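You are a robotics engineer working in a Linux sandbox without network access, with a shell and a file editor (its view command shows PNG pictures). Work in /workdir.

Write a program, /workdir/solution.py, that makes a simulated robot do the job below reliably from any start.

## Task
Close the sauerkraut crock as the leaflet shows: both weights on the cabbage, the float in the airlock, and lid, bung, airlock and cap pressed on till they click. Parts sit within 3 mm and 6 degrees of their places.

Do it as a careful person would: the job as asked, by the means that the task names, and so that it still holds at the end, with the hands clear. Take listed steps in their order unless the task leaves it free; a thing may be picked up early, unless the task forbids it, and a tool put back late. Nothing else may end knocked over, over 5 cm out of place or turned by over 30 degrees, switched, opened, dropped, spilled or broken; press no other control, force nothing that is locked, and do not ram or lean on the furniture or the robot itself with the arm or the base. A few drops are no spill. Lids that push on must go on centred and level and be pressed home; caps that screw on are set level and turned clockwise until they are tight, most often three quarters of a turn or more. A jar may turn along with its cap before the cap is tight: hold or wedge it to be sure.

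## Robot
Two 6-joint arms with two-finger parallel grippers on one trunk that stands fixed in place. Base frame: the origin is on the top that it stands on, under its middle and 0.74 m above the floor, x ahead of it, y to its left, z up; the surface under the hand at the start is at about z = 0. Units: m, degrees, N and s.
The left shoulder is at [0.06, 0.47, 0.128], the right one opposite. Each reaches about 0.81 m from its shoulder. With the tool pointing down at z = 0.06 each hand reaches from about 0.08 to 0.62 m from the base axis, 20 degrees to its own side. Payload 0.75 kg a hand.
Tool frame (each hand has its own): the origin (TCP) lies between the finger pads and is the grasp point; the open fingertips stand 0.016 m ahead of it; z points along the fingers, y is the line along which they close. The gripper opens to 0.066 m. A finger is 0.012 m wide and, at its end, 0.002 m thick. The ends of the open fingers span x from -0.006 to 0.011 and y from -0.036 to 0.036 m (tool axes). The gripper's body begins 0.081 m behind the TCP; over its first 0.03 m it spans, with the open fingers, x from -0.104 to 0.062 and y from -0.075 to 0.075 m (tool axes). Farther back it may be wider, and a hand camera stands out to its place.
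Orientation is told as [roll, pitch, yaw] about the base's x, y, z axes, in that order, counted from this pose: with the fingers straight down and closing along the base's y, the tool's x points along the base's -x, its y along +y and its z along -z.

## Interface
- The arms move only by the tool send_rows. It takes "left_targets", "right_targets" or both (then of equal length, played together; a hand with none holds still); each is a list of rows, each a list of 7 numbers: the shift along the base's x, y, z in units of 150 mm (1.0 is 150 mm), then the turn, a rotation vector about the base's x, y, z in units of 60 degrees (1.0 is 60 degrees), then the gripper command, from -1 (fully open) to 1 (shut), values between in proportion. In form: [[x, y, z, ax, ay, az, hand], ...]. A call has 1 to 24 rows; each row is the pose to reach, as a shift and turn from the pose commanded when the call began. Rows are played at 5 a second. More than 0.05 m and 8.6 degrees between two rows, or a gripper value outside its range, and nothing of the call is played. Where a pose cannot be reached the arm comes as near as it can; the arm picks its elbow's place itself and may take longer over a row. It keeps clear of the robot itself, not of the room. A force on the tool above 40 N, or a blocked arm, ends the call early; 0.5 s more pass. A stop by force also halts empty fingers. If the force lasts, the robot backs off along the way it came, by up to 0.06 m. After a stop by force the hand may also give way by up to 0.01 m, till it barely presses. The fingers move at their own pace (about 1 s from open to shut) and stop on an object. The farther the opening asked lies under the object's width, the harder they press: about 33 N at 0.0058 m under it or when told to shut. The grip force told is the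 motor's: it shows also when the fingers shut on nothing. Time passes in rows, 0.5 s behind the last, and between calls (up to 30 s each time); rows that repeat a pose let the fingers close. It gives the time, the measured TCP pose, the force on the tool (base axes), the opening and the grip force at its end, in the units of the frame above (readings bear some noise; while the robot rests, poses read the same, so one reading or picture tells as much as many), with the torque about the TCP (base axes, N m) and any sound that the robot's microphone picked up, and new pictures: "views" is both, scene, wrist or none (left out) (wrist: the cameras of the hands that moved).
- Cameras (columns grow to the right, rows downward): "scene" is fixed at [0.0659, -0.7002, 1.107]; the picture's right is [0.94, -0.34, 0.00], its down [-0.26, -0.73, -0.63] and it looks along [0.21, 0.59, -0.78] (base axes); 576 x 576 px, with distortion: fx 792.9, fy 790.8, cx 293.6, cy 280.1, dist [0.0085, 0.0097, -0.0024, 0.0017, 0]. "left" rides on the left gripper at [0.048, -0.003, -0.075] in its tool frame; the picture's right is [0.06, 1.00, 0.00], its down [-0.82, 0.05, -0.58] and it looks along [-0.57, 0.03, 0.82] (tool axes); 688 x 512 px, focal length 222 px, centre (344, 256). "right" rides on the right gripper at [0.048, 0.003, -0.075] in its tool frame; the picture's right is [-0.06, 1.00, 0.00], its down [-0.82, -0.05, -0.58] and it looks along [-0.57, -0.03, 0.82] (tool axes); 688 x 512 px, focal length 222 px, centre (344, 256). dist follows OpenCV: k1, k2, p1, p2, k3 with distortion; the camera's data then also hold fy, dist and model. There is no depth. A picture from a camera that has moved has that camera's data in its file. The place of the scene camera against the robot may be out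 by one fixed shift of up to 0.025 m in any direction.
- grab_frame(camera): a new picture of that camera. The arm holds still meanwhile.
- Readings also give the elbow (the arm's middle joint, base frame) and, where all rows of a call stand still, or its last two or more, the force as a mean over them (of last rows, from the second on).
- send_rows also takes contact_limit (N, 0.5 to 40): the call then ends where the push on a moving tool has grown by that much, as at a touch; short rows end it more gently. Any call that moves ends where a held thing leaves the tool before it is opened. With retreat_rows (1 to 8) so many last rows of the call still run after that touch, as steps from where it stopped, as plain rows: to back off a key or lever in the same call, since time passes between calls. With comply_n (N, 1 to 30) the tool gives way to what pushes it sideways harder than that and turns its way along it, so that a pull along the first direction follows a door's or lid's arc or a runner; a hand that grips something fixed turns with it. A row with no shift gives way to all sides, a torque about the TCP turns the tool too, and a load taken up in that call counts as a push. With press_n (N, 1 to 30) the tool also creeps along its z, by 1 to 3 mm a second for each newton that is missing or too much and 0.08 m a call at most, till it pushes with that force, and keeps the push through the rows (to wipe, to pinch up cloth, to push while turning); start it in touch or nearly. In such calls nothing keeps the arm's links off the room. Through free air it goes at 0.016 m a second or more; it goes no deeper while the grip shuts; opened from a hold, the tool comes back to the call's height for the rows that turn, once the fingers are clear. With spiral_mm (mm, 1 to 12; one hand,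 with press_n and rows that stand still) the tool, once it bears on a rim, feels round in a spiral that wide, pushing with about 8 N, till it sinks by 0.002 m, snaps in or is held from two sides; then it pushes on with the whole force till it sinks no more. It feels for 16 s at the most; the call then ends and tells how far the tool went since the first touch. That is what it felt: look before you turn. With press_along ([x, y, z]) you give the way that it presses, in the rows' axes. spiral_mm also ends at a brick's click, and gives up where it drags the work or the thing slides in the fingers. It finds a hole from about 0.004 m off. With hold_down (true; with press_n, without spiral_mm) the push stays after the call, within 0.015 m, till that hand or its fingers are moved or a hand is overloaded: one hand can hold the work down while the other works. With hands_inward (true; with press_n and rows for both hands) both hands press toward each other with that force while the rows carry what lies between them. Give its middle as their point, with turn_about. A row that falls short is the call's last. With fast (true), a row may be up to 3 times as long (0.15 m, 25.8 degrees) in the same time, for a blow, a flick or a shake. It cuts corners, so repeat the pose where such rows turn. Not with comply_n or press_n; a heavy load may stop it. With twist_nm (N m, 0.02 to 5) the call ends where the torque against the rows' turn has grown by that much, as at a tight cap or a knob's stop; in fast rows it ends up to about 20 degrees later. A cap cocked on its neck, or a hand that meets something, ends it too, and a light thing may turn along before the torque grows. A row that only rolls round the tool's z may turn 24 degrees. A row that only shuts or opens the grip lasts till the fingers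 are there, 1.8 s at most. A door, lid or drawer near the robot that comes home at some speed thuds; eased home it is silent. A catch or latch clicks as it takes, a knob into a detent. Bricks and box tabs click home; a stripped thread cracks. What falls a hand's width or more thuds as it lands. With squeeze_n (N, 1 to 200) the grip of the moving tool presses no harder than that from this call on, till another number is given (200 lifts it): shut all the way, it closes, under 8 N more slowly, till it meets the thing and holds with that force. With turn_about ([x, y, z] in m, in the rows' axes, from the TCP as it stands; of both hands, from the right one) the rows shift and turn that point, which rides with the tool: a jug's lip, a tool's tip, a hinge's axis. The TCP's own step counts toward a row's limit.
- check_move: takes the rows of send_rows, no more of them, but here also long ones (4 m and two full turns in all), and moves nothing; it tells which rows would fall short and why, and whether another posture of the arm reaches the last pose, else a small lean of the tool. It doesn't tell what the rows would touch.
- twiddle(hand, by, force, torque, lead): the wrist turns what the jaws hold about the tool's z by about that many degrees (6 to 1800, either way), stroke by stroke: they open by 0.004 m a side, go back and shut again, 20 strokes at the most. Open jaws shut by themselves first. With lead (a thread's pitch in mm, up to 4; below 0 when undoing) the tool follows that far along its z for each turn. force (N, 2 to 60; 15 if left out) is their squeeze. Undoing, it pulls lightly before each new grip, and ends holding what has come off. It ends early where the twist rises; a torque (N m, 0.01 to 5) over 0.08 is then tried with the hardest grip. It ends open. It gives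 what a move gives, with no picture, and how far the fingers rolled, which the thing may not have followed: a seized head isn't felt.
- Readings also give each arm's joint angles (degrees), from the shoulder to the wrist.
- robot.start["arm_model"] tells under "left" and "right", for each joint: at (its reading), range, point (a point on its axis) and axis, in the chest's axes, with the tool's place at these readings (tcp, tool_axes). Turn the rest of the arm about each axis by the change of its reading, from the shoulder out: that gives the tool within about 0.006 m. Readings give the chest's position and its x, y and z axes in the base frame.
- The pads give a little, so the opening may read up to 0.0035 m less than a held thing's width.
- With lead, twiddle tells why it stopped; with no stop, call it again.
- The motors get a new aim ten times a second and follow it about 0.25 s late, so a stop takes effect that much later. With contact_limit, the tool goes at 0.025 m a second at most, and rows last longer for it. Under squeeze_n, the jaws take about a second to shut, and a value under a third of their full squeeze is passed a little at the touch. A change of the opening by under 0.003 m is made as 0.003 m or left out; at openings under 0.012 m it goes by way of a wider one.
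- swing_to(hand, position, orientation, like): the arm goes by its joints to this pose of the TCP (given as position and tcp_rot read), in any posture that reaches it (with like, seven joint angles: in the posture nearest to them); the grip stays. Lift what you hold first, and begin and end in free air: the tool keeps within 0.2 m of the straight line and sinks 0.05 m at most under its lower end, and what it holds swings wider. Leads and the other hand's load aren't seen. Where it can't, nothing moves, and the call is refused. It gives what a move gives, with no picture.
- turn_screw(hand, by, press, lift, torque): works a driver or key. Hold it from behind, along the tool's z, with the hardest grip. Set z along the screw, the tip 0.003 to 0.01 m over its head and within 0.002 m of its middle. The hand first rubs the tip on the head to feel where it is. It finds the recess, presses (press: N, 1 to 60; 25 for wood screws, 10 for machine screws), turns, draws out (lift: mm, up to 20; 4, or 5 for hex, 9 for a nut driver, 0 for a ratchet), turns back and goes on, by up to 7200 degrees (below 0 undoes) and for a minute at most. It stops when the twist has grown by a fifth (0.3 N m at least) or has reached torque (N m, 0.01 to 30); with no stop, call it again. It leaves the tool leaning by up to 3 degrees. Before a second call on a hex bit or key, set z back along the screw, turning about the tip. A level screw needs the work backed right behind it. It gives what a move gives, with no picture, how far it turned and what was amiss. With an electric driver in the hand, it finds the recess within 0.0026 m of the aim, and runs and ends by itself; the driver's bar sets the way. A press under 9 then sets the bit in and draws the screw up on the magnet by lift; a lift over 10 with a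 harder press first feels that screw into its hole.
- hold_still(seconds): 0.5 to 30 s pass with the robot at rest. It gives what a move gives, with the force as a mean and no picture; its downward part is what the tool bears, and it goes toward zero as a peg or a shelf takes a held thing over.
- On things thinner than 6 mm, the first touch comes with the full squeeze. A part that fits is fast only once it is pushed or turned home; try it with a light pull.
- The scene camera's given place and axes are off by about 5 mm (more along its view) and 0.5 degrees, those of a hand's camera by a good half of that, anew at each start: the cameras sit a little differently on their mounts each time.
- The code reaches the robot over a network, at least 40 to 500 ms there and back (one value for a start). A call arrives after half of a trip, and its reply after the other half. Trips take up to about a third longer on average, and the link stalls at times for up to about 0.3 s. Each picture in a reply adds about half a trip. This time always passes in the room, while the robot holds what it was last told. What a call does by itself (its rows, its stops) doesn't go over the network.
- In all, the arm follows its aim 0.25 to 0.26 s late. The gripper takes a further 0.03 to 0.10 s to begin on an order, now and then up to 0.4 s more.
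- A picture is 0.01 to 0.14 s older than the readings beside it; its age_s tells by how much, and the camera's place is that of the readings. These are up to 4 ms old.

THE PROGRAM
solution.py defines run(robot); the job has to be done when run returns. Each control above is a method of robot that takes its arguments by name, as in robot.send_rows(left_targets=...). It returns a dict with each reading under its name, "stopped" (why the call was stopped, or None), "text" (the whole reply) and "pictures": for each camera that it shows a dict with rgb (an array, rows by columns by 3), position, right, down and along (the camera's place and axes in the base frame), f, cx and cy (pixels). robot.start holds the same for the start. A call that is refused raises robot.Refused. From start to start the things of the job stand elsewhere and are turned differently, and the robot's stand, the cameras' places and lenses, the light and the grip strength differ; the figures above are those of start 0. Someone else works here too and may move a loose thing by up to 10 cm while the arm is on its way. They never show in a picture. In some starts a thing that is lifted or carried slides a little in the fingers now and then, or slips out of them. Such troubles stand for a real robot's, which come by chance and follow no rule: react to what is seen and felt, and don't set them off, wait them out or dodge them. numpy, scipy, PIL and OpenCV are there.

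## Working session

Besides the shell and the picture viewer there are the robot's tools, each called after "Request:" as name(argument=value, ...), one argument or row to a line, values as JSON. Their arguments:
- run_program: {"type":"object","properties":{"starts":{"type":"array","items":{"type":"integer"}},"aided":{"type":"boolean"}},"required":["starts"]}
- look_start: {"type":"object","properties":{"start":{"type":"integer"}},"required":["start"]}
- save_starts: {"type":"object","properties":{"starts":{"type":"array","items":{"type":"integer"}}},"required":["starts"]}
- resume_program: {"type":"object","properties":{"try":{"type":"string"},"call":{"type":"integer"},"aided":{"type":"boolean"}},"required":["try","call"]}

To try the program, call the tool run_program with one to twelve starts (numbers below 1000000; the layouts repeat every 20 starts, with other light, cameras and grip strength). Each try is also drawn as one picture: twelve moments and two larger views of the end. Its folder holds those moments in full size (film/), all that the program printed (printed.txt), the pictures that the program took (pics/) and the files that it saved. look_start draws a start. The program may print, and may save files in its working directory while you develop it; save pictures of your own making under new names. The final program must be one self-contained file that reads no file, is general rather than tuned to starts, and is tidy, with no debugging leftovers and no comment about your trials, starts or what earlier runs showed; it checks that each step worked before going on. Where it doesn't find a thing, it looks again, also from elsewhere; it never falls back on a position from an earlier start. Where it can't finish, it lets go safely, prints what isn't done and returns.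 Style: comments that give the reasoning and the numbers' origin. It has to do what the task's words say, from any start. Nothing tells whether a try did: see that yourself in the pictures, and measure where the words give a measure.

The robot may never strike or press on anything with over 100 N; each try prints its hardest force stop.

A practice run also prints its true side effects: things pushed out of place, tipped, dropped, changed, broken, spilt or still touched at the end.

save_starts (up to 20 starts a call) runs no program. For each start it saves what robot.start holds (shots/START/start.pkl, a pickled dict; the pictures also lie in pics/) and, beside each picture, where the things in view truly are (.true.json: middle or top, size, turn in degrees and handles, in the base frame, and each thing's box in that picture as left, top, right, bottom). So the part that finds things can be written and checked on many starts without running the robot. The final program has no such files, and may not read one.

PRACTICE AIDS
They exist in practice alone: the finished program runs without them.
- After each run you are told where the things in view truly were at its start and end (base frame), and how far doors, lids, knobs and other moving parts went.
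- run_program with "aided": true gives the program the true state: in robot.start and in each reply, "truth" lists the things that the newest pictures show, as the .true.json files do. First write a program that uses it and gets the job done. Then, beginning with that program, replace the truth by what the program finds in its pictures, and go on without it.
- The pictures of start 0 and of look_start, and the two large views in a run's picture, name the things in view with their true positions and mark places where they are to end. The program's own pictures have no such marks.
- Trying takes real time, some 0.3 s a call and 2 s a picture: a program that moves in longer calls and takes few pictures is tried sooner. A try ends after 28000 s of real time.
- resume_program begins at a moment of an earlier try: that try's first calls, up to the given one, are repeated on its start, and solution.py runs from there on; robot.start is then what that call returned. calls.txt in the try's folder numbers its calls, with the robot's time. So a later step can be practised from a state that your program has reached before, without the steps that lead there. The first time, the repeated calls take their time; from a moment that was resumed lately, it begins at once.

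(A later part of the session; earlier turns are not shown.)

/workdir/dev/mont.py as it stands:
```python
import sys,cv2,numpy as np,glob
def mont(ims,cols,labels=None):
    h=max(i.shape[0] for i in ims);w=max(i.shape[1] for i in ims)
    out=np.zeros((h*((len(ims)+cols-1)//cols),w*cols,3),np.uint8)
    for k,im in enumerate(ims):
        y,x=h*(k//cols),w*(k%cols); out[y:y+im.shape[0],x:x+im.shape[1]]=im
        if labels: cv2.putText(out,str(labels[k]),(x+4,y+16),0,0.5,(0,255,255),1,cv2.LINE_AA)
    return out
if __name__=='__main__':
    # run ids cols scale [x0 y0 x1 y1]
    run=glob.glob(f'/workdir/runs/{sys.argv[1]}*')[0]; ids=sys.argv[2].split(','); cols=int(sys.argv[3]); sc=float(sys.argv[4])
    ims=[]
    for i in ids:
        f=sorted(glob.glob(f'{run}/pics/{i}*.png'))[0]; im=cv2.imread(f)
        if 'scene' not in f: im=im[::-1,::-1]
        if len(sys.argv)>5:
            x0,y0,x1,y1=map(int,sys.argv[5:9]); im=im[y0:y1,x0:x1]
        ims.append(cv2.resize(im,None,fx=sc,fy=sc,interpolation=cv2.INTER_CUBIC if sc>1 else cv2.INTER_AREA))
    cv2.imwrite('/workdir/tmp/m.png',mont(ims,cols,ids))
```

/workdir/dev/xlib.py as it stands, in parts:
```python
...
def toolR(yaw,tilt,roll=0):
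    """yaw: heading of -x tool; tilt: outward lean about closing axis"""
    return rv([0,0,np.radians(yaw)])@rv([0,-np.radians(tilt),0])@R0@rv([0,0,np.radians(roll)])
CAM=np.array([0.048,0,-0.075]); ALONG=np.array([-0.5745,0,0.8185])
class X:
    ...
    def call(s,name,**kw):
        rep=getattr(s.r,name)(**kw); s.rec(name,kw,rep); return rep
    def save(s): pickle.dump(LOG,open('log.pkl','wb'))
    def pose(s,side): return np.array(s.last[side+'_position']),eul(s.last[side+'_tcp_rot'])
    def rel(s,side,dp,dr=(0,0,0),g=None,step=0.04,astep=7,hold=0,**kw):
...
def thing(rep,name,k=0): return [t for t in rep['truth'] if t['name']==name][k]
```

View /workdir/tmp/m.png

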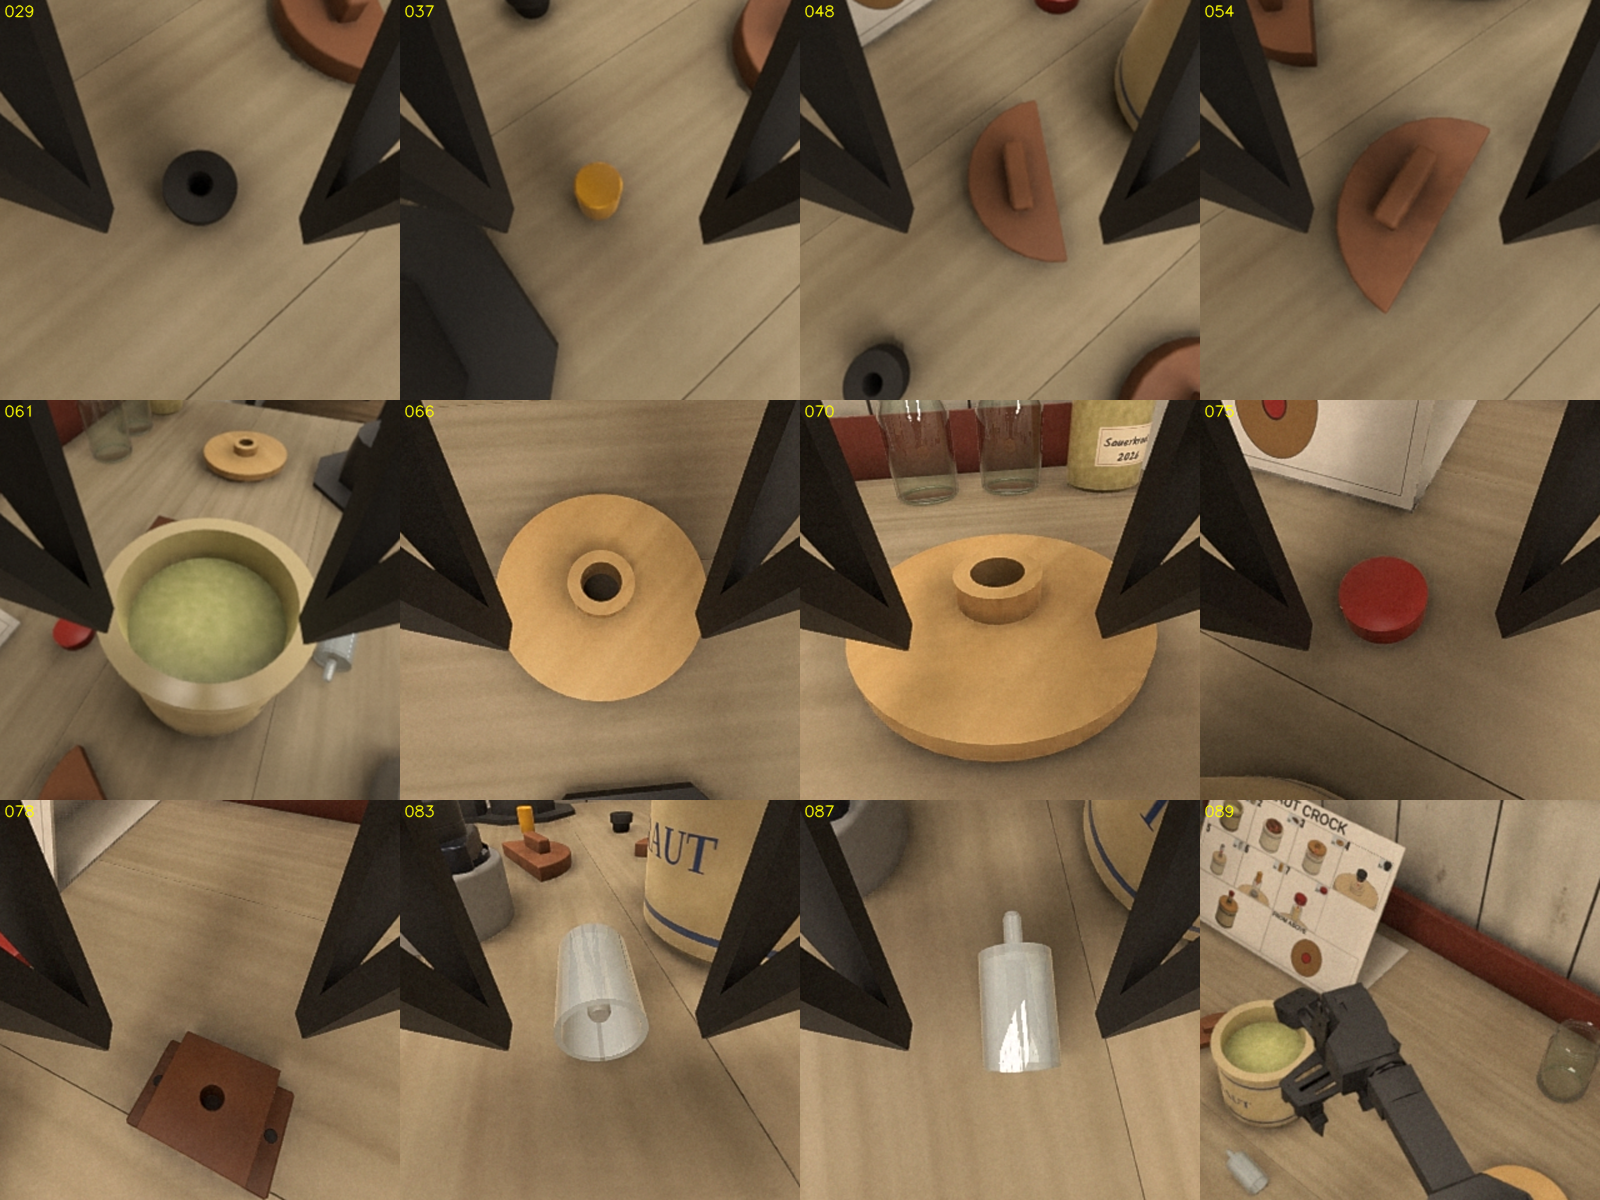

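```bash
cd /workdir/dev && cat > eng.py <<'EOF'
import pickle, glob, json, numpy as np, cv2
from scipy.spatial.transform import Rotation as Rot
from scipy.optimize import least_squares
from scipy.ndimage import gaussian_filter1d
np.set_printoptions(precision=4,suppress=True,linewidth=170)
R0=np.diag([-1.,1,-1])
def rv(v): return Rot.from_rotvec(v).as_matrix()
def logr(R): return Rot.from_matrix(R).as_rotvec()
def eul(r): return Rot.from_euler('xyz',r,degrees=True).as_matrix()@R0
def T(R,p):
    M=np.eye(4);M[:3,:3]=R;M[:3,3]=p;return M
inv=np.linalg.inv
def ap(M,P): return P@M[:3,:3].T+M[:3,3]
def loadlog(run):
    L=pickle.load(open(glob.glob(f'/workdir/runs/{run}*/log.pkl')[0],'rb'))
    for n,kw,d in L:
        for c,p in d['pictures'].items(): p['rgb']=cv2.imdecode(p['rgb'],1)[...,::-1].copy()
    return L
class View:
    def __init__(s,p):
        s.rgb=p['rgb'];s.img=p['rgb'].astype(np.float32);s.f=p['f'];s.fy=p.get('fy',p['f']);s.c=np.array([p['cx'],p['cy']])-0.5
        R=np.array([p['right'],p['down'],p['along']]).T;u,_,vt=np.linalg.svd(R);s.pose=T(u@vt,p['position'])
        s.dist=p.get('dist')
        s.dark=cv2.dilate((cv2.GaussianBlur(s.img,(0,0),1).max(2)<55).astype(np.uint8),np.ones((7,7)))
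    def proj(s,Pc):
        x=Pc[...,:2]/np.maximum(Pc[...,2:],1e-3)
        if s.dist is not None:
            k1,k2,p1,p2,k3=s.dist;r2=np.minimum((x**2).sum(-1,keepdims=True),4);a,b=x[...,:1],x[...,1:]
            x=x*(1+k1*r2+k2*r2**2)+np.concatenate([2*p1*a*b+p2*(r2+2*a*a),p1*(r2+2*b*b)+2*p2*a*b],-1)
        return x*[s.f,s.fy]+s.c
def circ(r,z,n,a0=0,a1=2*np.pi,c=(0,0)):
    a=a0+(np.arange(n)+.5)*(a1-a0)/n
    return np.c_[c[0]+r*np.cos(a),c[1]+r*np.sin(a),np.full(n,z)],np.c_[-np.sin(a),np.cos(a),0*a]
def line(a,b,n):
    a,b=np.array(a,float),np.array(b,float);t=(np.arange(n)[:,None]+.5)/n
    return a+t*(b-a),np.tile((b-a)/np.linalg.norm(b-a),(n,1))
def sil(r,z0,z1,eye,n):
    d=np.hypot(*eye[:2]);a=np.arctan2(eye[1],eye[0]);b=np.arccos(min(r/d,1))
    return [line([r*np.cos(a+s*b),r*np.sin(a+s*b),z0],[r*np.cos(a+s*b),r*np.sin(a+s*b),z1],n) for s in(-1,1)]
D=dict(cR=.078,cH=.135,cr=.064,cl=.125,cb=.075,cz=.09,
 lR=.078,lH=.036,l1=.02,l0=.008,lc=.021,lh=.013,lp=.063,
 bR=.018,bH=.026,b0=.014,bp=.0125,bh=.0055,
 fR=.0115,fH=.036,kR=.022,kH=.016,
 uR=.0185,uH=.077,u0=.022,us=.005,ui=.0165,
 wR=.062,wc=.002,wt=.015,wH=.031,wl=.023,ww=.006,wy=.027)
def model(name,d,eye):
    """edges, inside"""
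    def rev(solids,circles,cyl):
        E=[circ(r,z,int(24+r*900)) for r,z in circles]
        for r,z0,z1 in cyl: E+=sil(r,z0,z1,eye,int(3+(z1-z0)*200))
        def ins(P,m=3e-4):
            r=np.hypot(P[...,0],P[...,1]);z=P[...,2]
            return np.any([(r>a+m*(a>0)-1e-9)&(r<b-m)&(z>z0+m)&(z<z1-m) for a,b,z0,z1 in solids],0)
        return E,ins
    g=type('o',(),d)
    if name=='sauerkraut crock':
        return rev([(g.cr,g.cR,g.cl,g.cH),(g.cr,g.cb,0,g.cl+.001),(0,g.cr+.001,0,g.cz)],[(g.cR,g.cH),(g.cr,g.cH),(g.cR,g.cl),(g.cr,g.cz)],[(g.cb,0.02,.11)])
    if name=='crock lid':
        return rev([(g.lh,g.lR,g.l0,g.l1),(g.lh,g.lc,0,g.lH),(g.lh,g.lp,0,g.l1)],[(g.lR,g.l1),(g.lR,g.l0),(g.lc,g.lH),(g.lh,g.lH),(g.lc,g.l1)],[(g.lc,g.l1,g.lH)])
    if name=='rubber bung':
        return rev([(g.bh,g.bR,g.b0,g.bH),(g.bh,g.bp,0,g.bH)],[(g.bR,g.bH),(g.bR,g.b0),(g.bh,g.bH),(g.bp,0)],[(g.bR,g.b0,g.bH)])
    if name=='airlock float':
        return rev([(0,g.fR,0,g.fH)],[(g.fR,g.fH),(g.fR,0)],[(g.fR,0,g.fH)])
    if name=='airlock cap':
        return rev([(0,g.kR,0,g.kH)],[(g.kR,g.kH),(g.kR,0)],[(g.kR,0,g.kH)])
    if name=='airlock cup':
        return rev([(g.ui,g.uR,g.u0,g.uH),(0,g.uR,g.u0,g.u0+.003),(0,g.us,0,g.u0+.002)],[(g.uR,g.uH),(g.uR,g.u0)],[(g.uR,g.u0,g.uH),(g.us,0.003,g.u0)])
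    if name=='crock weight':
        a=np.arcsin(g.wc/g.wR);h=g.wR*np.cos(a);E=[]
        for z in(g.wt,0): E+=[circ(g.wR,z,40,a,np.pi-a),line([-h,g.wc,z],[h,g.wc,z],26)]
        c=[(-g.wl,g.wy-g.ww),(g.wl,g.wy-g.ww),(g.wl,g.wy+g.ww),(-g.wl,g.wy+g.ww)]
        for i in range(4): E.append(line([*c[i],g.wH],[*c[(i+1)%4],g.wH],3 if i%2 else 10))
        def ins(P,m=3e-4):
            x,y,z=P[...,0],P[...,1],P[...,2]
            return (np.hypot(x,y)<g.wR-m)&(y>g.wc+m)&(z>m)&(z<g.wt-m)|(abs(x)<g.wl-m)&(abs(y-g.wy)<g.ww-m)&(z>m)&(z<g.wH-m)
        return E,ins
def pose_of(t,d=D):
    c=np.array(t['centre']);Rz=rv([0,0,np.radians(t['yaw'])]);n=t['name']
    if n=='airlock cup' and t['tilt']>80:
        R=Rz@rv([0,-np.pi/2,0]);c[2]=d['uR'];return T(R,c-R[:,2]*d['uH']/2)
    c[2]=t['foot_top_z'][0]
    if n=='crock weight': c-=Rz[:,1]*(d['wR']+d['wc'])/2
    return T(Rz,c)
NAMES=['sauerkraut crock','crock lid','rubber bung','airlock float','airlock cap','airlock cup','crock weight']
def pts(name,d,eye):
    E,ins=model(name,d,eye)
    return np.vstack([e[0] for e in E]),np.vstack([e[1] for e in E]),ins
def visible(v,C,objs,d):
    """objs: list (name,pose); returns idx lists"""
    out=[];st=np.r_[np.arange(.0006,.01,.0008),np.arange(.01,.2,.003)]
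    M=[pts(n,d,ap(inv(p),C[:3,3])) for n,p in objs]
    for (n,p),(P,Tn,_) in zip(objs,M):
        W=ap(p,P);ray=C[:3,3]-W;ray/=np.linalg.norm(ray,axis=1)[:,None];S=W[:,None]+ray[:,None]*st[:,None]
        hid=np.any([m[2](ap(inv(p2),S)).any(1) for (n2,p2),m in zip(objs,M)],0)
        Pc=ap(inv(C),W);uv=v.proj(Pc);h,w=v.dark.shape
        ok=~hid&(Pc[:,2]>.02)&(uv[:,0]>4)&(uv[:,1]>4)&(uv[:,0]<w-5)&(uv[:,1]<h-5)
        if n!='rubber bung': ok[ok]&=v.dark[uv[ok,1].round().astype(int),uv[ok,0].round().astype(int)]==0
        t=v.proj(ap(inv(C)@p,P+1e-4*Tn))-uv;t/=np.linalg.norm(t,axis=1)[:,None]+1e-12
        out.append((np.flatnonzero(ok),uv[ok],t[ok]))
    return out
def search(v,uv,t,L):
    n=np.c_[-t[:,1],t[:,0]];s=np.arange(-L-3,L+3.01,.5)
    pr=0
    for o in(-1,0,1):
        q=(uv[:,None]+o*t[:,None]+s[:,None]*n[:,None]).astype(np.float32)
        pr=pr+cv2.remap(v.img,q[...,0],q[...,1],cv2.INTER_LINEAR,borderMode=cv2.BORDER_REPLICATE)/3
    g=np.linalg.norm(gaussian_filter1d(pr,1.2,axis=1,order=1),axis=2)*2
    pk=(g[:,1:-1]>=g[:,2:])&(g[:,1:-1]>g[:,:-2])&(abs(s[1:-1])<=L)
    k=(np.minimum(g[:,1:-1],25)*pk*np.exp(-.5*(s[1:-1]/(.6*L))**2)).argmax(1)+1;i=np.arange(len(k))
    a,b,c=g[i,k-1],g[i,k],g[i,k+1];off=s[k]+.25*(a-c)/np.minimum(a-2*b+c,-1e-6)
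    return uv+off[:,None]*n,n,b*pk[i,k-1]
def match(v,C,objs,d,L,thr=4):
    out=[]
    for k,(idx,uv,t) in enumerate(visible(v,C,objs,d)):
        if len(idx)<3: continue
        e,n,g=search(v,uv,t,L);ok=g>thr
        if ok.sum()>2: out.append((k,idx[ok],e[ok],n[ok]))
    return out
def resid(v,C,objs,d,m):
    r=[]
    for k,idx,e,n in m:
        nm,p=objs[k];P=pts(nm,d,ap(inv(p),C[:3,3]))[0]
        r.append(((v.proj(ap(inv(C)@p,P[np.minimum(idx,len(P)-1)]))-e)*n).sum(1))
    return np.concatenate(r) if r else np.zeros(0)
def bump(C,x): return T(rv(x[3:])@C[:3,:3],C[:3,3]+x[:3])
def coarse(v,C,objs,d,R=30):
    vis=visible(v,C,objs,d);uv=np.vstack([a[1] for a in vis]);t=np.vstack([a[2] for a in vis])
    b=cv2.GaussianBlur(v.img,(0,0),1.5);gx=cv2.Sobel(b,-1,1,0)/8;gy=cv2.Sobel(b,-1,0,1)/8
    gx[v.dark>0]*=.3;gy[v.dark>0]*=.3
    best=[];base=inv(C);h,w=v.dark.shape
    ray=np.c_[(uv-v.c)/v.f,np.ones(len(uv))]
    for a in np.arange(-8,8.1,.6):
        for bb in np.arange(-8,8.1,.6):
          for c in(-5,-2.5,0,2.5,5):
            Rr=rv(np.radians([a,bb,c]));q=ray@Rr;q=(q[:,:2]/q[:,2:]*v.f+v.c).round().astype(int)
            x=q[:,0].clip(0,w-1);y=q[:,1].clip(0,h-1)
            best.append((np.minimum(np.linalg.norm(gx[y,x]*-t[:,1:]+gy[y,x]*t[:,:1],axis=1),10).mean(),a,bb,c))
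    s,a,bb,c=max(best);return C@T(rv(np.radians([a,bb,c])),[0,0,0])
def fitcam(v,objs,d,C=None,Ls=(10,8,6,4,3,2,2)):
    if C is None: C=coarse(v,v.pose,objs,d)
    for L in Ls:
        m=match(v,C,objs,d,L)
        def f(x):
            Cn=bump(C,x);return np.r_[resid(v,Cn,objs,d,m),(Cn[:3,3]-v.pose[:3,3])/.015,logr(Cn[:3,:3]@v.pose[:3,:3].T)/.07]
        s=least_squares(f,np.zeros(6),loss='cauchy',f_scale=L/4,x_scale=[.001]*3+[.005]*3,max_nfev=8);C=bump(C,s.x)
    return C,m,s
def draw(v,C,objs,d,sc=2,m=None):
    im=cv2.resize(v.rgb[...,::-1],None,fx=sc,fy=sc,interpolation=cv2.INTER_CUBIC)
    for idx,uv,t in visible(v,C,objs,d):
        for u in uv: cv2.circle(im,tuple((((u+.5)*sc-.5)*16).astype(int).tolist()),14,(255,0,0),-1,cv2.LINE_AA,4)
    return im
def objs_of(truth,d=D): return [(t['name'],pose_of(t,d)) for t in truth if t['name'] in NAMES]
EOF
cat > c1.py <<'EOF'
from eng import *
from mont import mont
L=loadlog('003');ims=[];res=[]
last=L[0][2]
for i,(n,kw,d) in enumerate(L):
    if 'left_position' in d: last=d
    if n!='grab_frame' or kw['camera']=='scene' or i<22: continue
    v=View(d['pictures'][kw['camera']]);objs=objs_of(d['truth'])
    C,m,s=fitcam(v,objs,D)
    res.append((i,kw['camera'],C))
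    print(i,kw['camera'],(C[:3,3]-v.pose[:3,3])*1e3,np.degrees(logr(v.pose[:3,:3].T@C[:3,:3])),len(s.fun),np.median(abs(s.fun)).round(2))
    ims.append(draw(v,C,objs,D,1)[::-1,::-1])
pickle.dump(res,open('/workdir/tmp/c1.pkl','wb'))
cv2.imwrite('/workdir/tmp/m.png',mont([ims[k] for k in (1,7,10,12,13,14,15,17,18)],3))
EOF
time python3 c1.py
```

```text
22 left [ 0.3738  1.712  -3.9397] [-1.2104 -0.8236  1.3378] 356 0.34
25 left [-2.0663 -1.5974 -2.1365] [-1.223   0.5435  2.053 ] 194 0.43
27 left [-0.2089  0.7836 -2.9445] [-1.1239 -0.4742  1.5159] 352 0.44
29 left [ 0.4247  1.5405 -3.4685] [-1.1435 -1.1697  1.4289] 277 0.32
32 left [ 1.7635  0.8787 -1.4719] [-0.4363 -1.6067  1.4537] 250 0.39
34 left [ 2.7742  1.7401 -0.2023] [-0.303  -1.8135  1.4486] 267 0.32
36 left [-0.0392  3.2764 -3.708 ] [-1.3863 -1.3061  1.0985] 422 0.43
39 left [-0.2027  1.7657 -3.7092] [-1.3395 -1.217   1.2055] 281 0.37
41 left [ 0.0607  3.1216 -3.4807] [-1.3762 -1.2557  1.0699] 397 0.44
43 left [-1.4314  4.045  -2.7083] [-1.4088 -1.4941  1.301 ] 490 0.46
46 left [ 0.4811 -0.5337  1.5206] [-0.0003 -1.1766  1.5749] 259 0.58
48 left [ 0.9731  7.0096 -0.7984] [-1.2849 -2.5637  1.1358] 385 0.43
52 left [ 0.7185 -1.3795 -1.754 ] [-1.1547 -0.5688  1.0702] 680 0.32
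56 right [-4.4708  0.5967 -5.2863] [-1.3938  1.4471  0.5505] 146 0.26
59 right [ 2.0722 -0.3708 -1.8996] [0.0734 0.9145 1.4141] 176 0.16
63 right [-2.028   3.537   1.9028] [ 0.5468 -1.6776  5.2508] 115 0.29
66 right [1.0663 4.0651 0.9864] [-0.9585  2.5209  3.5167] 28 0.17
70 right [-2.1988  0.0079 -1.993 ] [ 0.1079 -0.5565  2.1365] 400 0.33
73 right [-6.1938 -0.2512 -3.8602] [-0.0819 -1.0086  1.4044] 140 0.26
real	0m15.704s
user	0m15.182s
sys	0m0.303s
```

View /workdir/tmp/m.png

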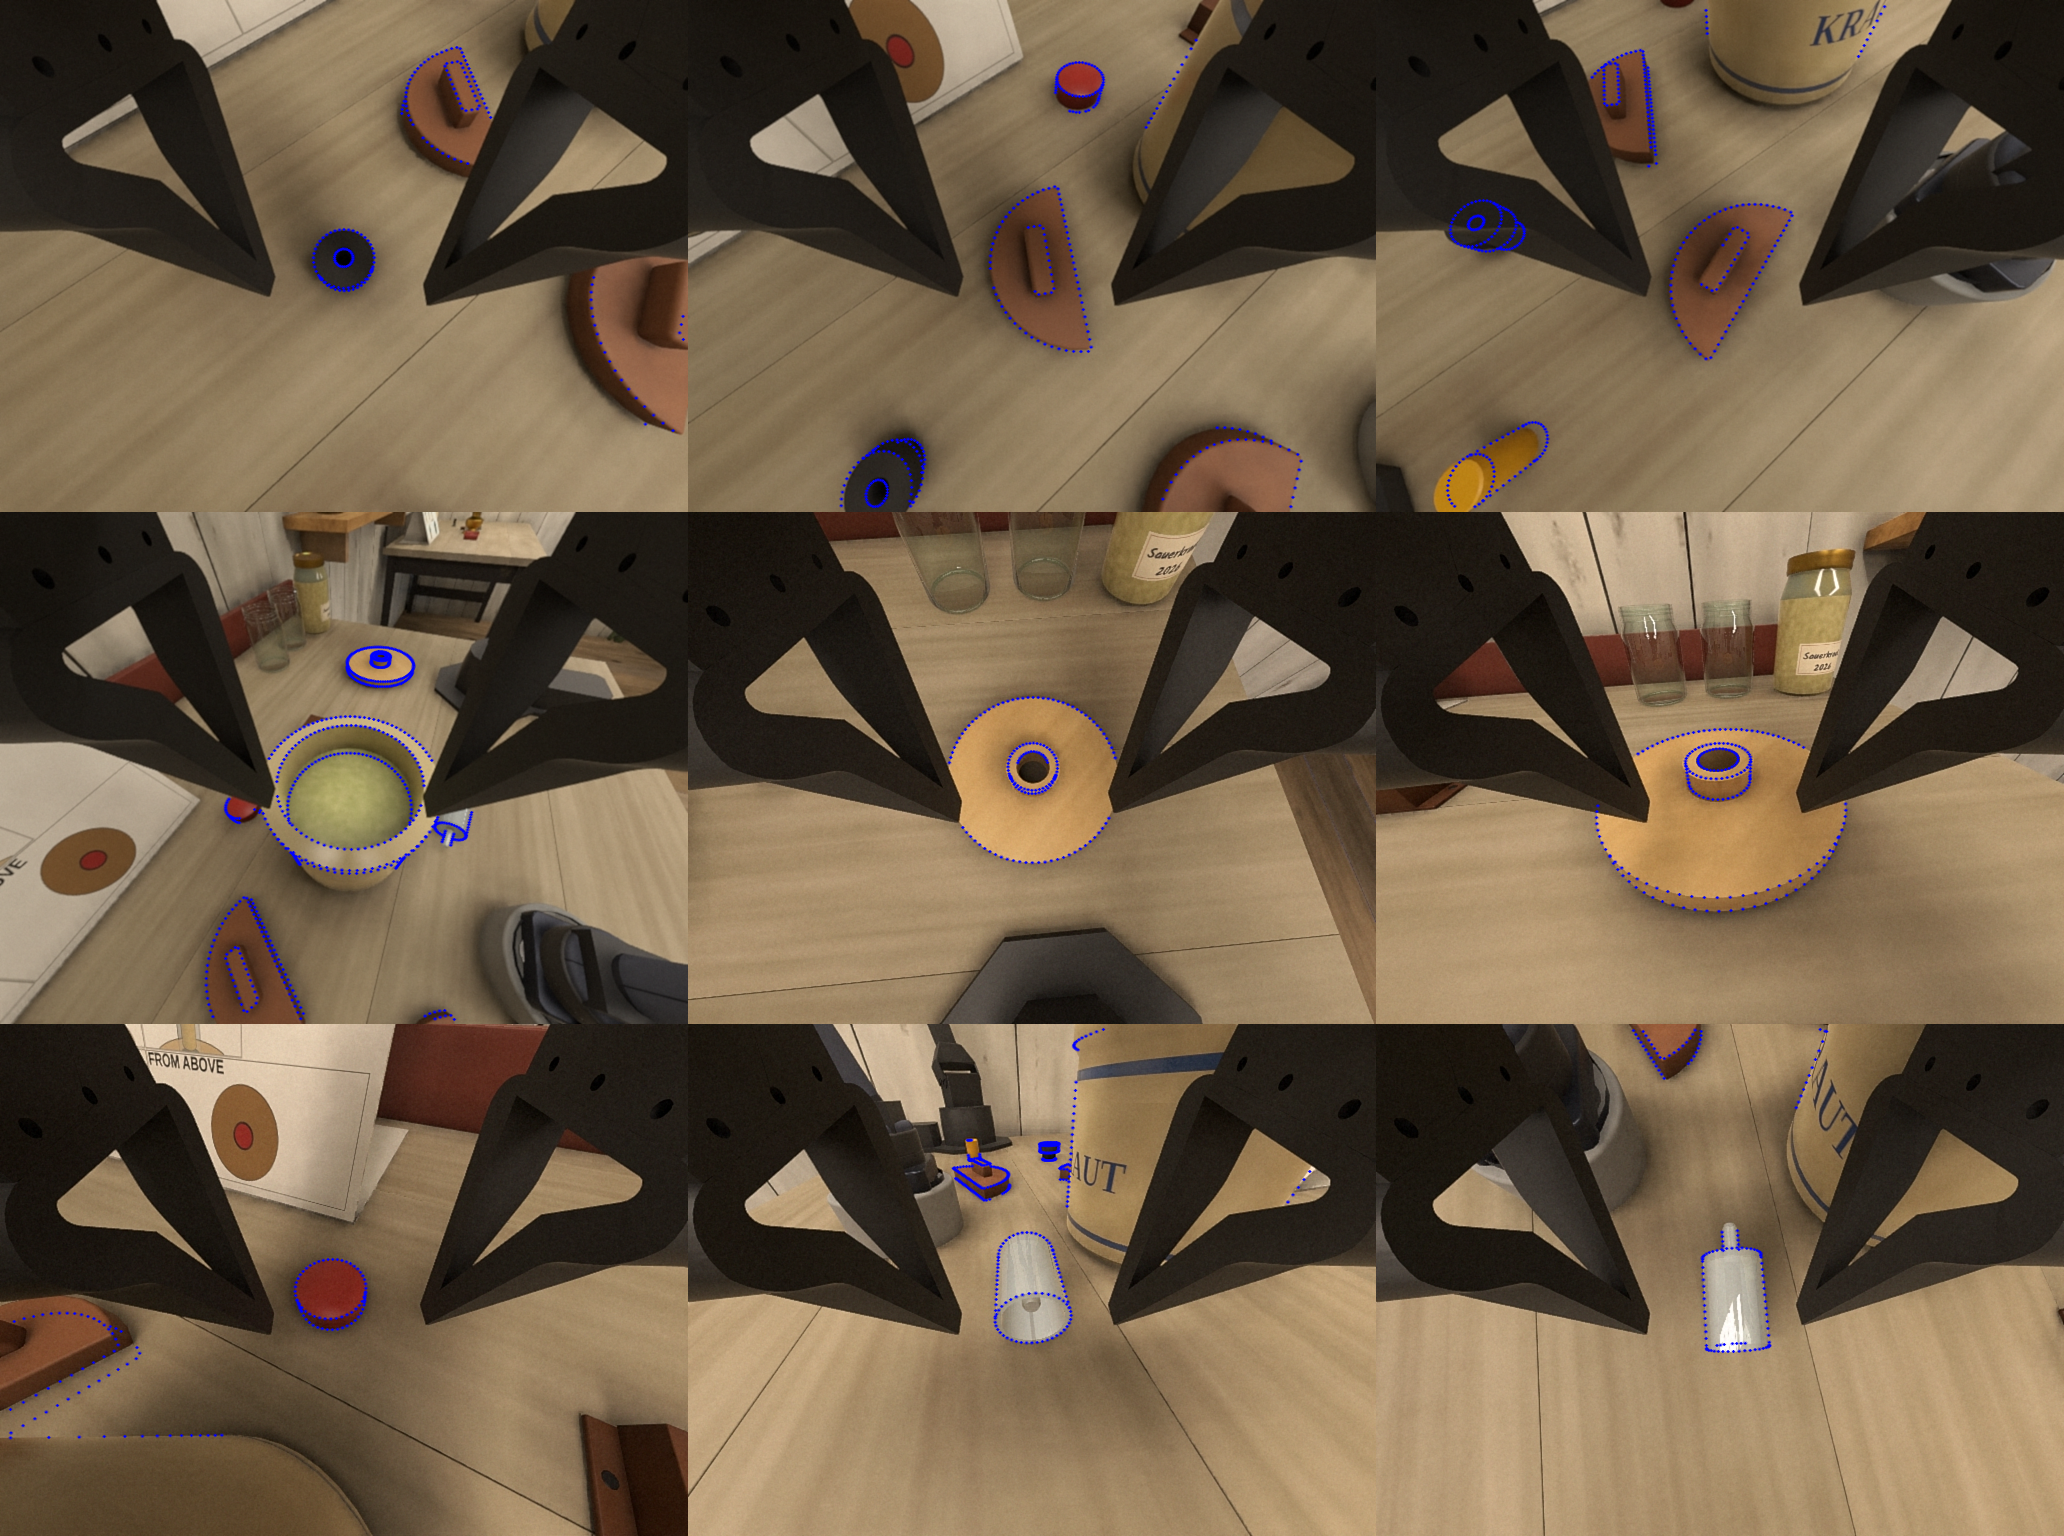

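```bash
cd /workdir/dev && cat > kin.py <<'EOF'
from eng import *
SG={'left':-1,'right':1}
def Rz(a): c,s=np.cos(a),np.sin(a);return np.array([[c,-s,0],[s,c,0],[0,0,1]])
def Ry(a): c,s=np.cos(a),np.sin(a);return np.array([[c,0,s],[0,1,0],[-s,0,c]])
def shoulder(side): return np.array([.06,-.47*SG[side],.128])
def getq(d,side):
    q=np.radians(np.delete(d[side+'_joint angles'],2));q[[0,3,5]]*=SG[side];return q
def chain(side,q):
    S=shoulder(side);R1=Rz(q[0]);R2=R1@Ry(q[1]);E=S+R2@[.0595,0,.3];R3=R2@Ry(q[2]);W=E+R3[:,2]*.3
    R4=R3@Rz(q[3]);R5=R4@Ry(q[4]);R6=R5@Rz(q[5]);P=W+R6[:,2]*.1998
    return np.array([S,S,E,W,W,W]),np.array([R1[:,2],R1[:,1],R1[:,1],R3[:,2],R4[:,1],R5[:,2]]),T(R6,P)
def fk(side,q): return chain(side,q)[2]
def jac(side,q):
    P,A,M=chain(side,q);return np.vstack([np.cross(A,M[:3,3]-P).T,A.T])
L1=np.hypot(.0595,.3);A1=np.arctan2(.0595,.3)
def ik(side,M,near=None):
    w=M[:3,3]-.1998*M[:3,2]-shoulder(side);r=np.hypot(*w[:2]);d=np.linalg.norm(w)
    if d>L1+.3: return None
    a=np.arctan2(r,w[2])-np.arccos((L1**2+d*d-.09)/(2*L1*d));b=np.pi-np.arccos((L1**2+.09-d*d)/(2*L1*.3))
    q=np.array([np.arctan2(w[1],w[0]),a-A1,b+A1,0,0,0]);R=(Rz(q[0])@Ry(q[1]+q[2])).T@M[:3,:3]
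    q[3:]=np.arctan2(R[1,2],R[0,2]),np.arccos(np.clip(R[2,2],-1,1)),np.arctan2(R[2,1],-R[2,0])
    if near is not None:
        q2=q.copy();q2[3:]=q[3]+np.pi,-q[4],q[5]+np.pi
        w=lambda x:near+(x-near+np.pi)%(2*np.pi)-np.pi
        q=min(w(q),w(q2),key=lambda x:abs(x-near).sum())
    return q
def meas(d,side): return T(eul(d[side+'_tcp_rot']),d[side+'_position'])
def grav(side,q):
    # unit masses: torque of gravity for 1kg at elbow, wrist, mid-hand
    P,A,M=chain(side,q);g=np.array([0,0,-9.81]);out=[]
    for c,n in((P[2],2),(P[3],3),(M[:3,3]-.12*M[:3,2],6)):
        t=(np.cross(c-P,g)*A).sum(1);t[n:]=0;out.append(t)
    return np.array(out)
EOF
cat > s1.py <<'EOF'
from kin import *
L=loadlog('003')
for side in('left','right'):
    d=L[0][2];cmd=meas(d,side);qp=getq(d,side);print(side)
    for i,(n,kw,d) in enumerate(L):
        if n!='send_rows' or side+'_targets' not in kw: continue
        r=np.array(kw[side+'_targets'][-1]);cmd=bump(cmd,np.r_[r[:3]*.15,r[3:6]*np.pi/3]);M=meas(d,side);q=getq(d,side)
        if d['stopped']: cmd=M;print('stop')
        qc=ik(side,cmd,q);tau=jac(side,q).T@np.r_[d[side+'_force'],d[side+'_torque']]
        np.set_printoptions(precision=2,linewidth=200,formatter={'float':lambda x:'%6.2f'%x})
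        if side=='right' or i<32: print(i,'dq',np.degrees(q-qp).round(1),'e',np.degrees(qc-q),'tau',tau,'g',(np.array([.8,.6,.9])@grav(side,q))[[1,2,4]],'fk',(fk(side,q)-M)[:3,3]*1e3)
        qp=q
EOF
python3 s1.py
```

```text
left
1 dq [-26.20  10.80  11.60  12.10 -45.40 -29.50] e [ -0.09   0.20   0.10  -0.08  -0.57   0.02] tau [  0.48  -0.62  -0.97   0.33  -0.27   0.06] g [  5.03   4.66   0.26] fk [  0.14   0.04   0.13]
2 dq [  0.00   0.20   0.40   0.10  -0.90  -0.10] e [ -0.16   0.22  -0.23  -0.24  -0.22   0.12] tau [  0.45  -0.30   0.00   0.18   0.28  -0.01] g [  5.05   4.66   0.26] fk [  0.28  -0.06  -0.24]
4 dq [-15.30  11.70 -12.80   5.30   5.60 -15.10] e [  0.03   0.23  -1.32  -0.34   0.11  -0.04] tau [  0.92   0.50   2.18   0.06   1.36   0.05] g [  6.40   4.62   0.20] fk [ -0.45   0.21   0.03]
5 dq [  0.00   0.20  -0.90   0.00   0.30  -0.20] e [  0.12  -0.13  -1.29  -0.52   0.18   0.04] tau [ -0.04   1.10   2.38  -0.28   1.20   0.03] g [  6.43   4.63   0.21] fk [ -0.31  -0.05  -0.23]
7 dq [-10.40  16.30 -23.20   2.40   9.70  -8.00] e [  0.16  -0.15  -1.25  -0.41   0.07  -0.21] tau [  0.72   0.96   2.82  -0.20   1.97   0.07] g [  8.19   4.59   0.18] fk [ -0.25  -0.29  -0.70]
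8 dq [  0.00   0.20  -0.40   0.10  -0.30  -0.10] e [  0.26  -0.44  -0.68  -0.76   0.29  -0.18] tau [ -0.08  -1.09  -1.38   0.29  -0.61   0.08] g [  8.21   4.59   0.18] fk [ -0.23  -0.19  -0.55]
10 dq [ -1.30  -0.30  18.40  -2.40 -12.70  -6.40] e [  0.09  -1.18  -0.63  -0.89   0.19   0.33] tau [  0.13   0.48  -2.14   0.41  -1.69   0.10] g [  8.00   4.41   0.11] fk [ -0.16  -0.09  -0.21]
11 dq [  0.00  -0.20   0.10  -0.40   0.20   0.10] e [ -0.02  -1.35  -1.27  -0.73   0.12   0.85] tau [ -0.06   1.74   1.17  -0.19   0.08  -0.04] g [  7.98   4.41   0.11] fk [  0.10   0.12  -0.06]
13 dq [  9.70 -15.60  19.20  -1.70  -8.20   9.40] e [  0.62  -1.10   0.00  -0.84  -0.26   1.17] tau [ -0.59  -0.00  -2.03   0.01  -1.31  -0.04] g [  6.24   4.39   0.17] fk [ -0.19  -0.12   0.00]
14 dq [  0.30  -0.10   1.70   0.50  -0.90   0.10] e [  0.76  -0.61  -0.20  -0.63  -0.16   0.87] tau [ -0.11  -0.12  -1.58   0.10  -0.93  -0.05] g [  6.18   4.34   0.16] fk [ -0.25  -0.16   0.25]
16 dq [ 15.90 -11.00  13.20  -4.40  -5.40  16.60] e [  0.69  -0.39  -0.34  -1.08  -0.01   1.20] tau [ -0.69  -0.17  -1.77  -0.18  -1.01  -0.03] g [  4.85   4.32   0.20] fk [  0.09  -0.11   0.04]
17 dq [  0.00  -0.10   0.30  -0.10  -0.20   0.20] e [  0.42  -0.18  -0.47  -0.94   0.03   0.78] tau [ -0.25  -0.25  -1.97   0.05  -1.02   0.02] g [  4.83   4.31   0.20] fk [ -0.10   0.01   0.04]
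19 dq [-14.30 -12.30  -3.00 -11.30  33.10  -8.40] e [  0.29  -0.28  -0.99  -0.78   0.33   0.08] tau [  0.03   0.83   1.12   0.13   0.06   0.07] g [  3.42   4.38  -0.00] fk [ -0.41  -0.10   0.03]
20 dq [ -0.50  -0.20  -0.50  -0.20   0.60  -0.60] e [  0.55  -0.25  -0.89  -0.95  -0.03   0.47] tau [ -0.00   0.86   0.99   0.08  -0.09   0.09] g [  3.41   4.39  -0.00] fk [ -0.29   0.04   0.12]
21 dq [ -9.80  12.80   4.40  -5.50   0.80  30.50] e [ -0.32   0.81  -0.05  -0.21   0.05   0.56] tau [  0.17  -0.47  -0.74   0.07   0.04  -0.08] g [  4.40   3.84  -0.22] fk [ -0.05   0.04  -0.05]
23 dq [ -0.80   8.30   3.10   0.80  -9.80   1.20] e [ -0.18   0.65  -0.01  -0.01  -0.12   0.37] tau [  0.15  -0.62  -0.91  -0.06  -0.06  -0.06] g [  4.95   3.40  -0.24] fk [ -0.30  -0.38  -0.14]
24 dq [  0.00   0.10   0.10   0.20  -0.20   0.10] e [ -0.06   0.33   0.07  -0.11  -0.17   0.07] tau [  0.23  -0.66  -0.62  -0.06   0.21  -0.10] g [  4.95   3.40  -0.24] fk [ -0.02   0.12   0.13]
26 dq [ -0.10  -6.80  -1.20   0.00   8.80  -1.00] e [ -0.35  -0.31  -0.89  -0.16   0.25  -0.31] tau [  0.15   0.78   1.02   0.25  -0.10   0.04] g [  4.45   3.70  -0.25] fk [  0.32   0.07  -0.16]
stop
28 dq [-20.10 -18.60  13.90  -6.00   1.50 -21.10] e [ -0.02   0.03   0.03   0.11  -0.06  -0.08] tau [  1.08   0.31  -1.81   0.89  -1.49  -0.05] g [  2.41   3.89  -0.21] fk [ -0.32  -0.08   0.32]
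30 dq [ -3.80   2.70   7.20  -1.80 -11.30   0.40] e [ -0.39   0.45   0.58  -0.21  -0.58   0.24] tau [  0.10  -0.36  -0.74   0.02  -0.03  -0.05] g [  2.40   3.56  -0.20] fk [ -0.25  -0.23  -0.17]
31 dq [ -0.20   0.50   0.90  -0.50  -1.00   0.20] e [ -0.62   0.53   0.23   0.02  -0.20   0.32] tau [  0.18  -0.42  -0.81   0.08   0.06  -0.05] g [  2.40   3.50  -0.20] fk [ -0.12   0.07  -0.10]
stop
stop
right
54 dq [-21.10   7.30  40.80   0.60 -29.40 -21.00] e [  0.06   0.69   0.33  -0.21  -0.72  -0.04] tau [  0.00  -0.41  -0.38   0.21   0.27   0.07] g [  3.68   3.90  -0.24] fk [ -0.26  -0.31   0.38]
55 dq [  0.00   0.80   0.50  -0.10  -0.90  -0.10] e [  0.06   0.73  -0.02  -0.23  -0.31  -0.03] tau [  0.27  -0.45  -0.57   0.36   0.11   0.05] g [  3.73   3.86  -0.24] fk [ -0.54   0.15  -0.10]
57 dq [  1.60 -26.20  34.70  -2.20 -47.40   2.70] e [  0.60   0.58   0.13  -0.60  -1.13   0.98] tau [ -0.25  -0.41  -1.78  -0.25  -0.83  -0.03] g [  0.88   4.04   0.23] fk [ -0.18  -0.23  -0.25]
58 dq [  0.10  -0.50   0.30   0.20  -0.60   0.00] e [  0.92   0.57  -0.04  -1.04  -1.04   1.64] tau [ -0.16  -0.19  -1.04  -0.15  -0.48  -0.02] g [  0.85   4.06   0.24] fk [ -0.03   0.33  -0.26]
60 dq [ 39.30  32.80 -55.60   1.50  42.70  -1.30] e [  0.10   0.39  -1.23  -0.29   0.25  -0.35] tau [ -0.15   0.45   1.66  -0.08   0.79   0.07] g [  4.98   4.38  -0.00] fk [ -0.11  -0.20  -0.23]
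61 dq [ 12.90  40.70 -31.10  -0.60  -9.40  22.10] e [  0.57   0.31  -1.44   0.13   0.49   0.62] tau [ -0.62   0.30   2.20  -0.16   1.69  -0.17] g [  9.16   4.22  -0.00] fk [ -0.20  -0.37  -0.56]
62 dq [ -0.10   0.20  -0.40   0.20   0.20   0.90] e [  1.23   0.09  -1.01   0.52   0.11   0.71] tau [ -2.09  -0.77   0.72  -0.66   1.02  -0.38] g [  9.18   4.23  -0.00] fk [ -0.13  -0.04   0.37]
64 dq [-11.20 -20.10  29.10   1.50  -8.80 -12.40] e [ -0.08  -1.06  -0.21  -0.31   0.19  -0.09] tau [  0.27   0.33  -1.89   0.15  -1.38   0.07] g [  6.98   3.98  -0.01] fk [ -0.62   0.17  -0.27]
65 dq [ -1.70  -0.70   0.30  -0.70   0.10  -1.20] e [  0.04  -0.99  -0.33  -0.62   0.05   0.14] tau [ -0.19  -0.38  -2.39   0.01  -1.43   0.06] g [  6.92   3.99  -0.00] fk [  0.03  -0.17  -0.51]
67 dq [ 24.80 -37.10  12.60   0.00  24.10 -24.80] e [ -0.02  -0.38  -0.52  -0.37  -0.22  -0.32] tau [ -0.17   0.49   0.22  -0.10  -0.35   0.09] g [  2.98   4.42   0.00] fk [ -0.29   0.03  -0.28]
68 dq [ 17.40  15.70  21.80  -1.20 -52.90  14.50] e [  0.40   0.97  -0.42  -1.07  -0.81   1.14] tau [ -0.27  -0.54  -0.40  -0.14  -0.01  -0.03] g [  4.11   3.66   0.19] fk [ -0.01  -0.15  -0.25]
69 dq [  0.20   2.10   0.00  -0.20  -1.30   0.50] e [  0.49   0.61  -0.90  -0.91  -0.06   1.17] tau [ -0.20  -0.38   0.30  -0.12   0.39  -0.05] g [  4.25   3.55   0.18] fk [  0.20   0.04  -0.13]
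71 dq [  1.10  25.40 -38.20   2.40  53.40   0.80] e [ -1.42   0.91  -1.48  -1.19  -0.52  -1.88] tau [  1.87  -2.41   2.70   0.76   2.21   0.91] g [  7.19   3.61  -0.31] fk [ -0.23   0.04   0.20]
72 dq [ -0.50   0.60  -1.00  -0.90  -0.30  -2.30] e [ -2.54   0.62  -0.72  -1.20  -1.11  -1.73] tau [  2.74  -2.96   1.32   0.81   2.09   0.74] g [  7.27   3.63  -0.30] fk [ -0.19  -0.45  -0.31]
74 dq [-21.50 -41.40  17.10  -0.20  -1.10 -16.60] e [ -0.06  -0.53   0.15  -0.12  -0.42   0.06] tau [  0.24  -0.06  -1.35   0.22  -0.90   0.08] g [  3.26   4.41   0.00] fk [  0.04  -0.32  -0.17]
```

```bash
cd /workdir/dev && cat > xlib2.py <<'EOF'
SG={'left':-1,'right':1}
def T(R,p):
    M=np.eye(4);M[:3,:3]=R;M[:3,3]=p;return M
def ap(M,P): return P@M[:3,:3].T+M[:3,3]
def Rz(a): c,s=np.cos(a),np.sin(a);return np.array([[c,-s,0],[s,c,0],[0,0,1]])
def Ry(a): c,s=np.cos(a),np.sin(a);return np.array([[c,0,s],[0,1,0],[-s,0,c]])
def shoulder(side): return np.array([.06,-.47*SG[side],.128])
def getq(d,side):
    q=np.radians(np.delete(d[side+'_joint angles'],2));q[[0,3,5]]*=SG[side];return q
def chain(side,q):
    S=shoulder(side);R1=Rz(q[0]);R2=R1@Ry(q[1]);E=S+R2@[.0595,0,.3];R3=R2@Ry(q[2]);W=E+R3[:,2]*.3
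    R4=R3@Rz(q[3]);R5=R4@Ry(q[4]);R6=R5@Rz(q[5]);P=W+R6[:,2]*.1998
    return np.array([S,S,E,W,W,W]),np.array([R1[:,2],R1[:,1],R1[:,1],R3[:,2],R4[:,1],R5[:,2]]),T(R6,P)
def fk(side,q): return chain(side,q)[2]
L1=np.hypot(.0595,.3);A1=np.arctan2(.0595,.3)
LO=np.radians([-170,-35,2,-170,12,-170]);HI=np.radians([170,67,170,170,122,170])
def ik(side,M):
    w=M[:3,3]-.1998*M[:3,2]-shoulder(side);r=np.hypot(*w[:2]);d=np.linalg.norm(w)
    if d>.595 or d<.15: return None
    a=np.arctan2(r,w[2])-np.arccos((L1**2+d*d-.09)/(2*L1*d));b=np.pi-np.arccos((L1**2+.09-d*d)/(2*L1*.3))
    q=np.array([np.arctan2(w[1],w[0]),a-A1,b+A1,0,0,0]);R=(Rz(q[0])@Ry(q[1]+q[2])).T@M[:3,:3]
    q[3:]=np.arctan2(R[1,2],R[0,2]),np.arccos(np.clip(R[2,2],-1,1)),np.arctan2(R[2,1],-R[2,0])
    q[5]=(q[5]+np.pi)%(2*np.pi)-np.pi
    return q if (q>LO).all() and (q<HI).all() else None
def spheres(side,q,g=.066):
    P,A,M=chain(side,q);H=[]
    for s in(-1,1): H+=[(.002,s*(g/2+.002),.012,.007),(.002,s*(g/2+.006),-.005,.01),(0,s*(g/2+.012),-.03,.017),(0,s*(g/2+.018),-.06,.024),(0,s*.05,-.1,.03)]
    H+=[(0,0,-.1,.035),(-.08,0,-.1,.035),(-.045,0,-.12,.025),(.05,0,-.088,.018),(0,0,-.15,.04),(0,0,-.2,.045)]
    H=np.array(H);t=np.linspace(0,1,6)[:,None]
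    return np.vstack([ap(M,H[:,:3]),P[2]+t*(P[3]-P[2])]),np.r_[H[:,3],np.full(6,.045)]
def clear(side,q,truth):
    C,r=spheres(side,q);d=[C[:,2]-r,.56-C[:,1]-r+.03,np.hypot(C[:,0]+.2*C[:,2],C[:,1])-.05-r]
    for t in truth:
        c=np.array(t['centre']);h=np.array(t['size'])/2
        if t['tilt']>45: h=h[[2,1,0]]
        l=abs((C-c)@Rz(np.radians(t['yaw'])))
        if 'crock'==t['name'][-5:] or 'lid' in t['name']: e=np.c_[np.hypot(l[:,0],l[:,1])-h[0],l[:,2]-h[2]]
        else: e=l-h
        d.append(np.linalg.norm(np.maximum(e,0),axis=1)-r)
    return np.min(d)
def jrows(side,q0,q1,g):
    for n in range(1,80):
        Ms=[fk(side,q0+(q1-q0)*i/n) for i in range(n+1)]
        if all(np.linalg.norm(a[:3,3]-b[:3,3])<.045 and np.linalg.norm(logr(a[:3,:3]@b[:3,:3].T))<.14 for a,b in zip(Ms,Ms[1:])): break
    out=[]
    for k in range(0,n,20):
        B=Ms[k];out.append([[*map(float,(m[:3,3]-B[:3,3])/.15),*map(float,logr(m[:3,:3]@B[:3,:3].T)/(np.pi/3)),float(g)] for m in Ms[k+1:k+21]])
    return out
def jgo(x,side,q1,**kw):
    for rows in jrows(side,getq(x.last,side),q1,x.g[side]):
        rep=x.call('send_rows',**{side+'_targets':rows},views='none',**kw)
        if rep['stopped']: print('STOP',rep['stopped']);break
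def pathok(side,q0,q1,truth,m=.025): return all(clear(side,q0+(q1-q0)*t,truth)>m for t in np.linspace(0,1,25))
EOF
cat > e2.py <<'EOF'
def run(robot):
    x=X(robot);rng=np.random.default_rng(1);truth=robot.start['truth']
    try:
        home={s:ik(s,T(toolR(-SG[s]*0,0),(0.3,-.42*SG[s],.27))) for s in SG}
        for s in SG: jgo(x,s,home[s])
        x.call('grab_frame',camera='scene')
        # fingers at several openings
        for g in(-1,-.33,-.09,.3,.64,1,-1):
            x.g['right']=g
            x.rel('left',(0,0,0),g=g,hold=6);x.rel('right',(0,0,0),hold=6)
            x.call('grab_frame',camera='left');x.call('grab_frame',camera='right')
            print(g,x.last['left_finger_gap'],x.last['right_finger_gap'],x.last['left_grasp_force'])
        # hand seen from the other hand
        jgo(x,'right',ik('right',T(toolR(70,50),(0.27,-.08,.27))))
        for yaw,g in((-60,-1),(-20,-1),(25,-1),(70,-1),(70,1),(-110,-1)):
            x.g['left']=g
            jgo(x,'left',ik('left',T(toolR(yaw,0),(0.32,.13,.25))));x.rel('left',(0,0,0),hold=4)
            x.call('grab_frame',camera='right');x.call('grab_frame',camera='scene')
        x.g['left']=-1
        for s in SG: jgo(x,s,home[s])
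        # small steps
        jgo(x,'left',ik('left',T(toolR(-50,20),(0.3,.1,.22))))
        for ax in range(3):
            for k in [1]*5+[-1]*10+[1]*5:
                x.rel('left',np.eye(3)[ax]*.002*k)
        x.call('hold_still',seconds=3)
        jgo(x,'left',home['left'])
        c=np.array(thing(robot.start,'sauerkraut crock')['centre'])
        for side in SG:
            n=0
            for it in range(20000):
                S=shoulder(side);p=np.array([rng.uniform(.1,.5),-SG[side]*rng.uniform(-.1,.35),rng.uniform(.05,.28)])
                head=np.degrees(np.arctan2(p[1]-S[1],p[0]-S[0]))
                R=toolR(head+rng.uniform(-40,40),rng.uniform(-10,55),rng.uniform(-90,90)*(n%2))
                M=T(R,p);q=ik(side,M)
                if q is None: continue
                cam=p+R@CAM;d=c-cam
                if np.dot(d,R@ALONG)/np.linalg.norm(d)<.85 or np.linalg.norm(d)>.36 or abs(np.dot(d,R[:,1]))/np.linalg.norm(d)>.3: continue
                if not pathok(side,getq(x.last,side),q,truth): continue
                jgo(x,side,q);x.call('grab_frame',camera=side);n+=1
                if n>=30: break
            q=getq(x.last,side);up=q.copy();up[1]-=.35
            if not pathok(side,q,home[side],truth): jgo(x,side,up)
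            jgo(x,side,home[side])
    finally:
        x.save()
EOF
cat xlib.py xlib2.py e2.py > ../solution.py
```

```text
(no output)
```

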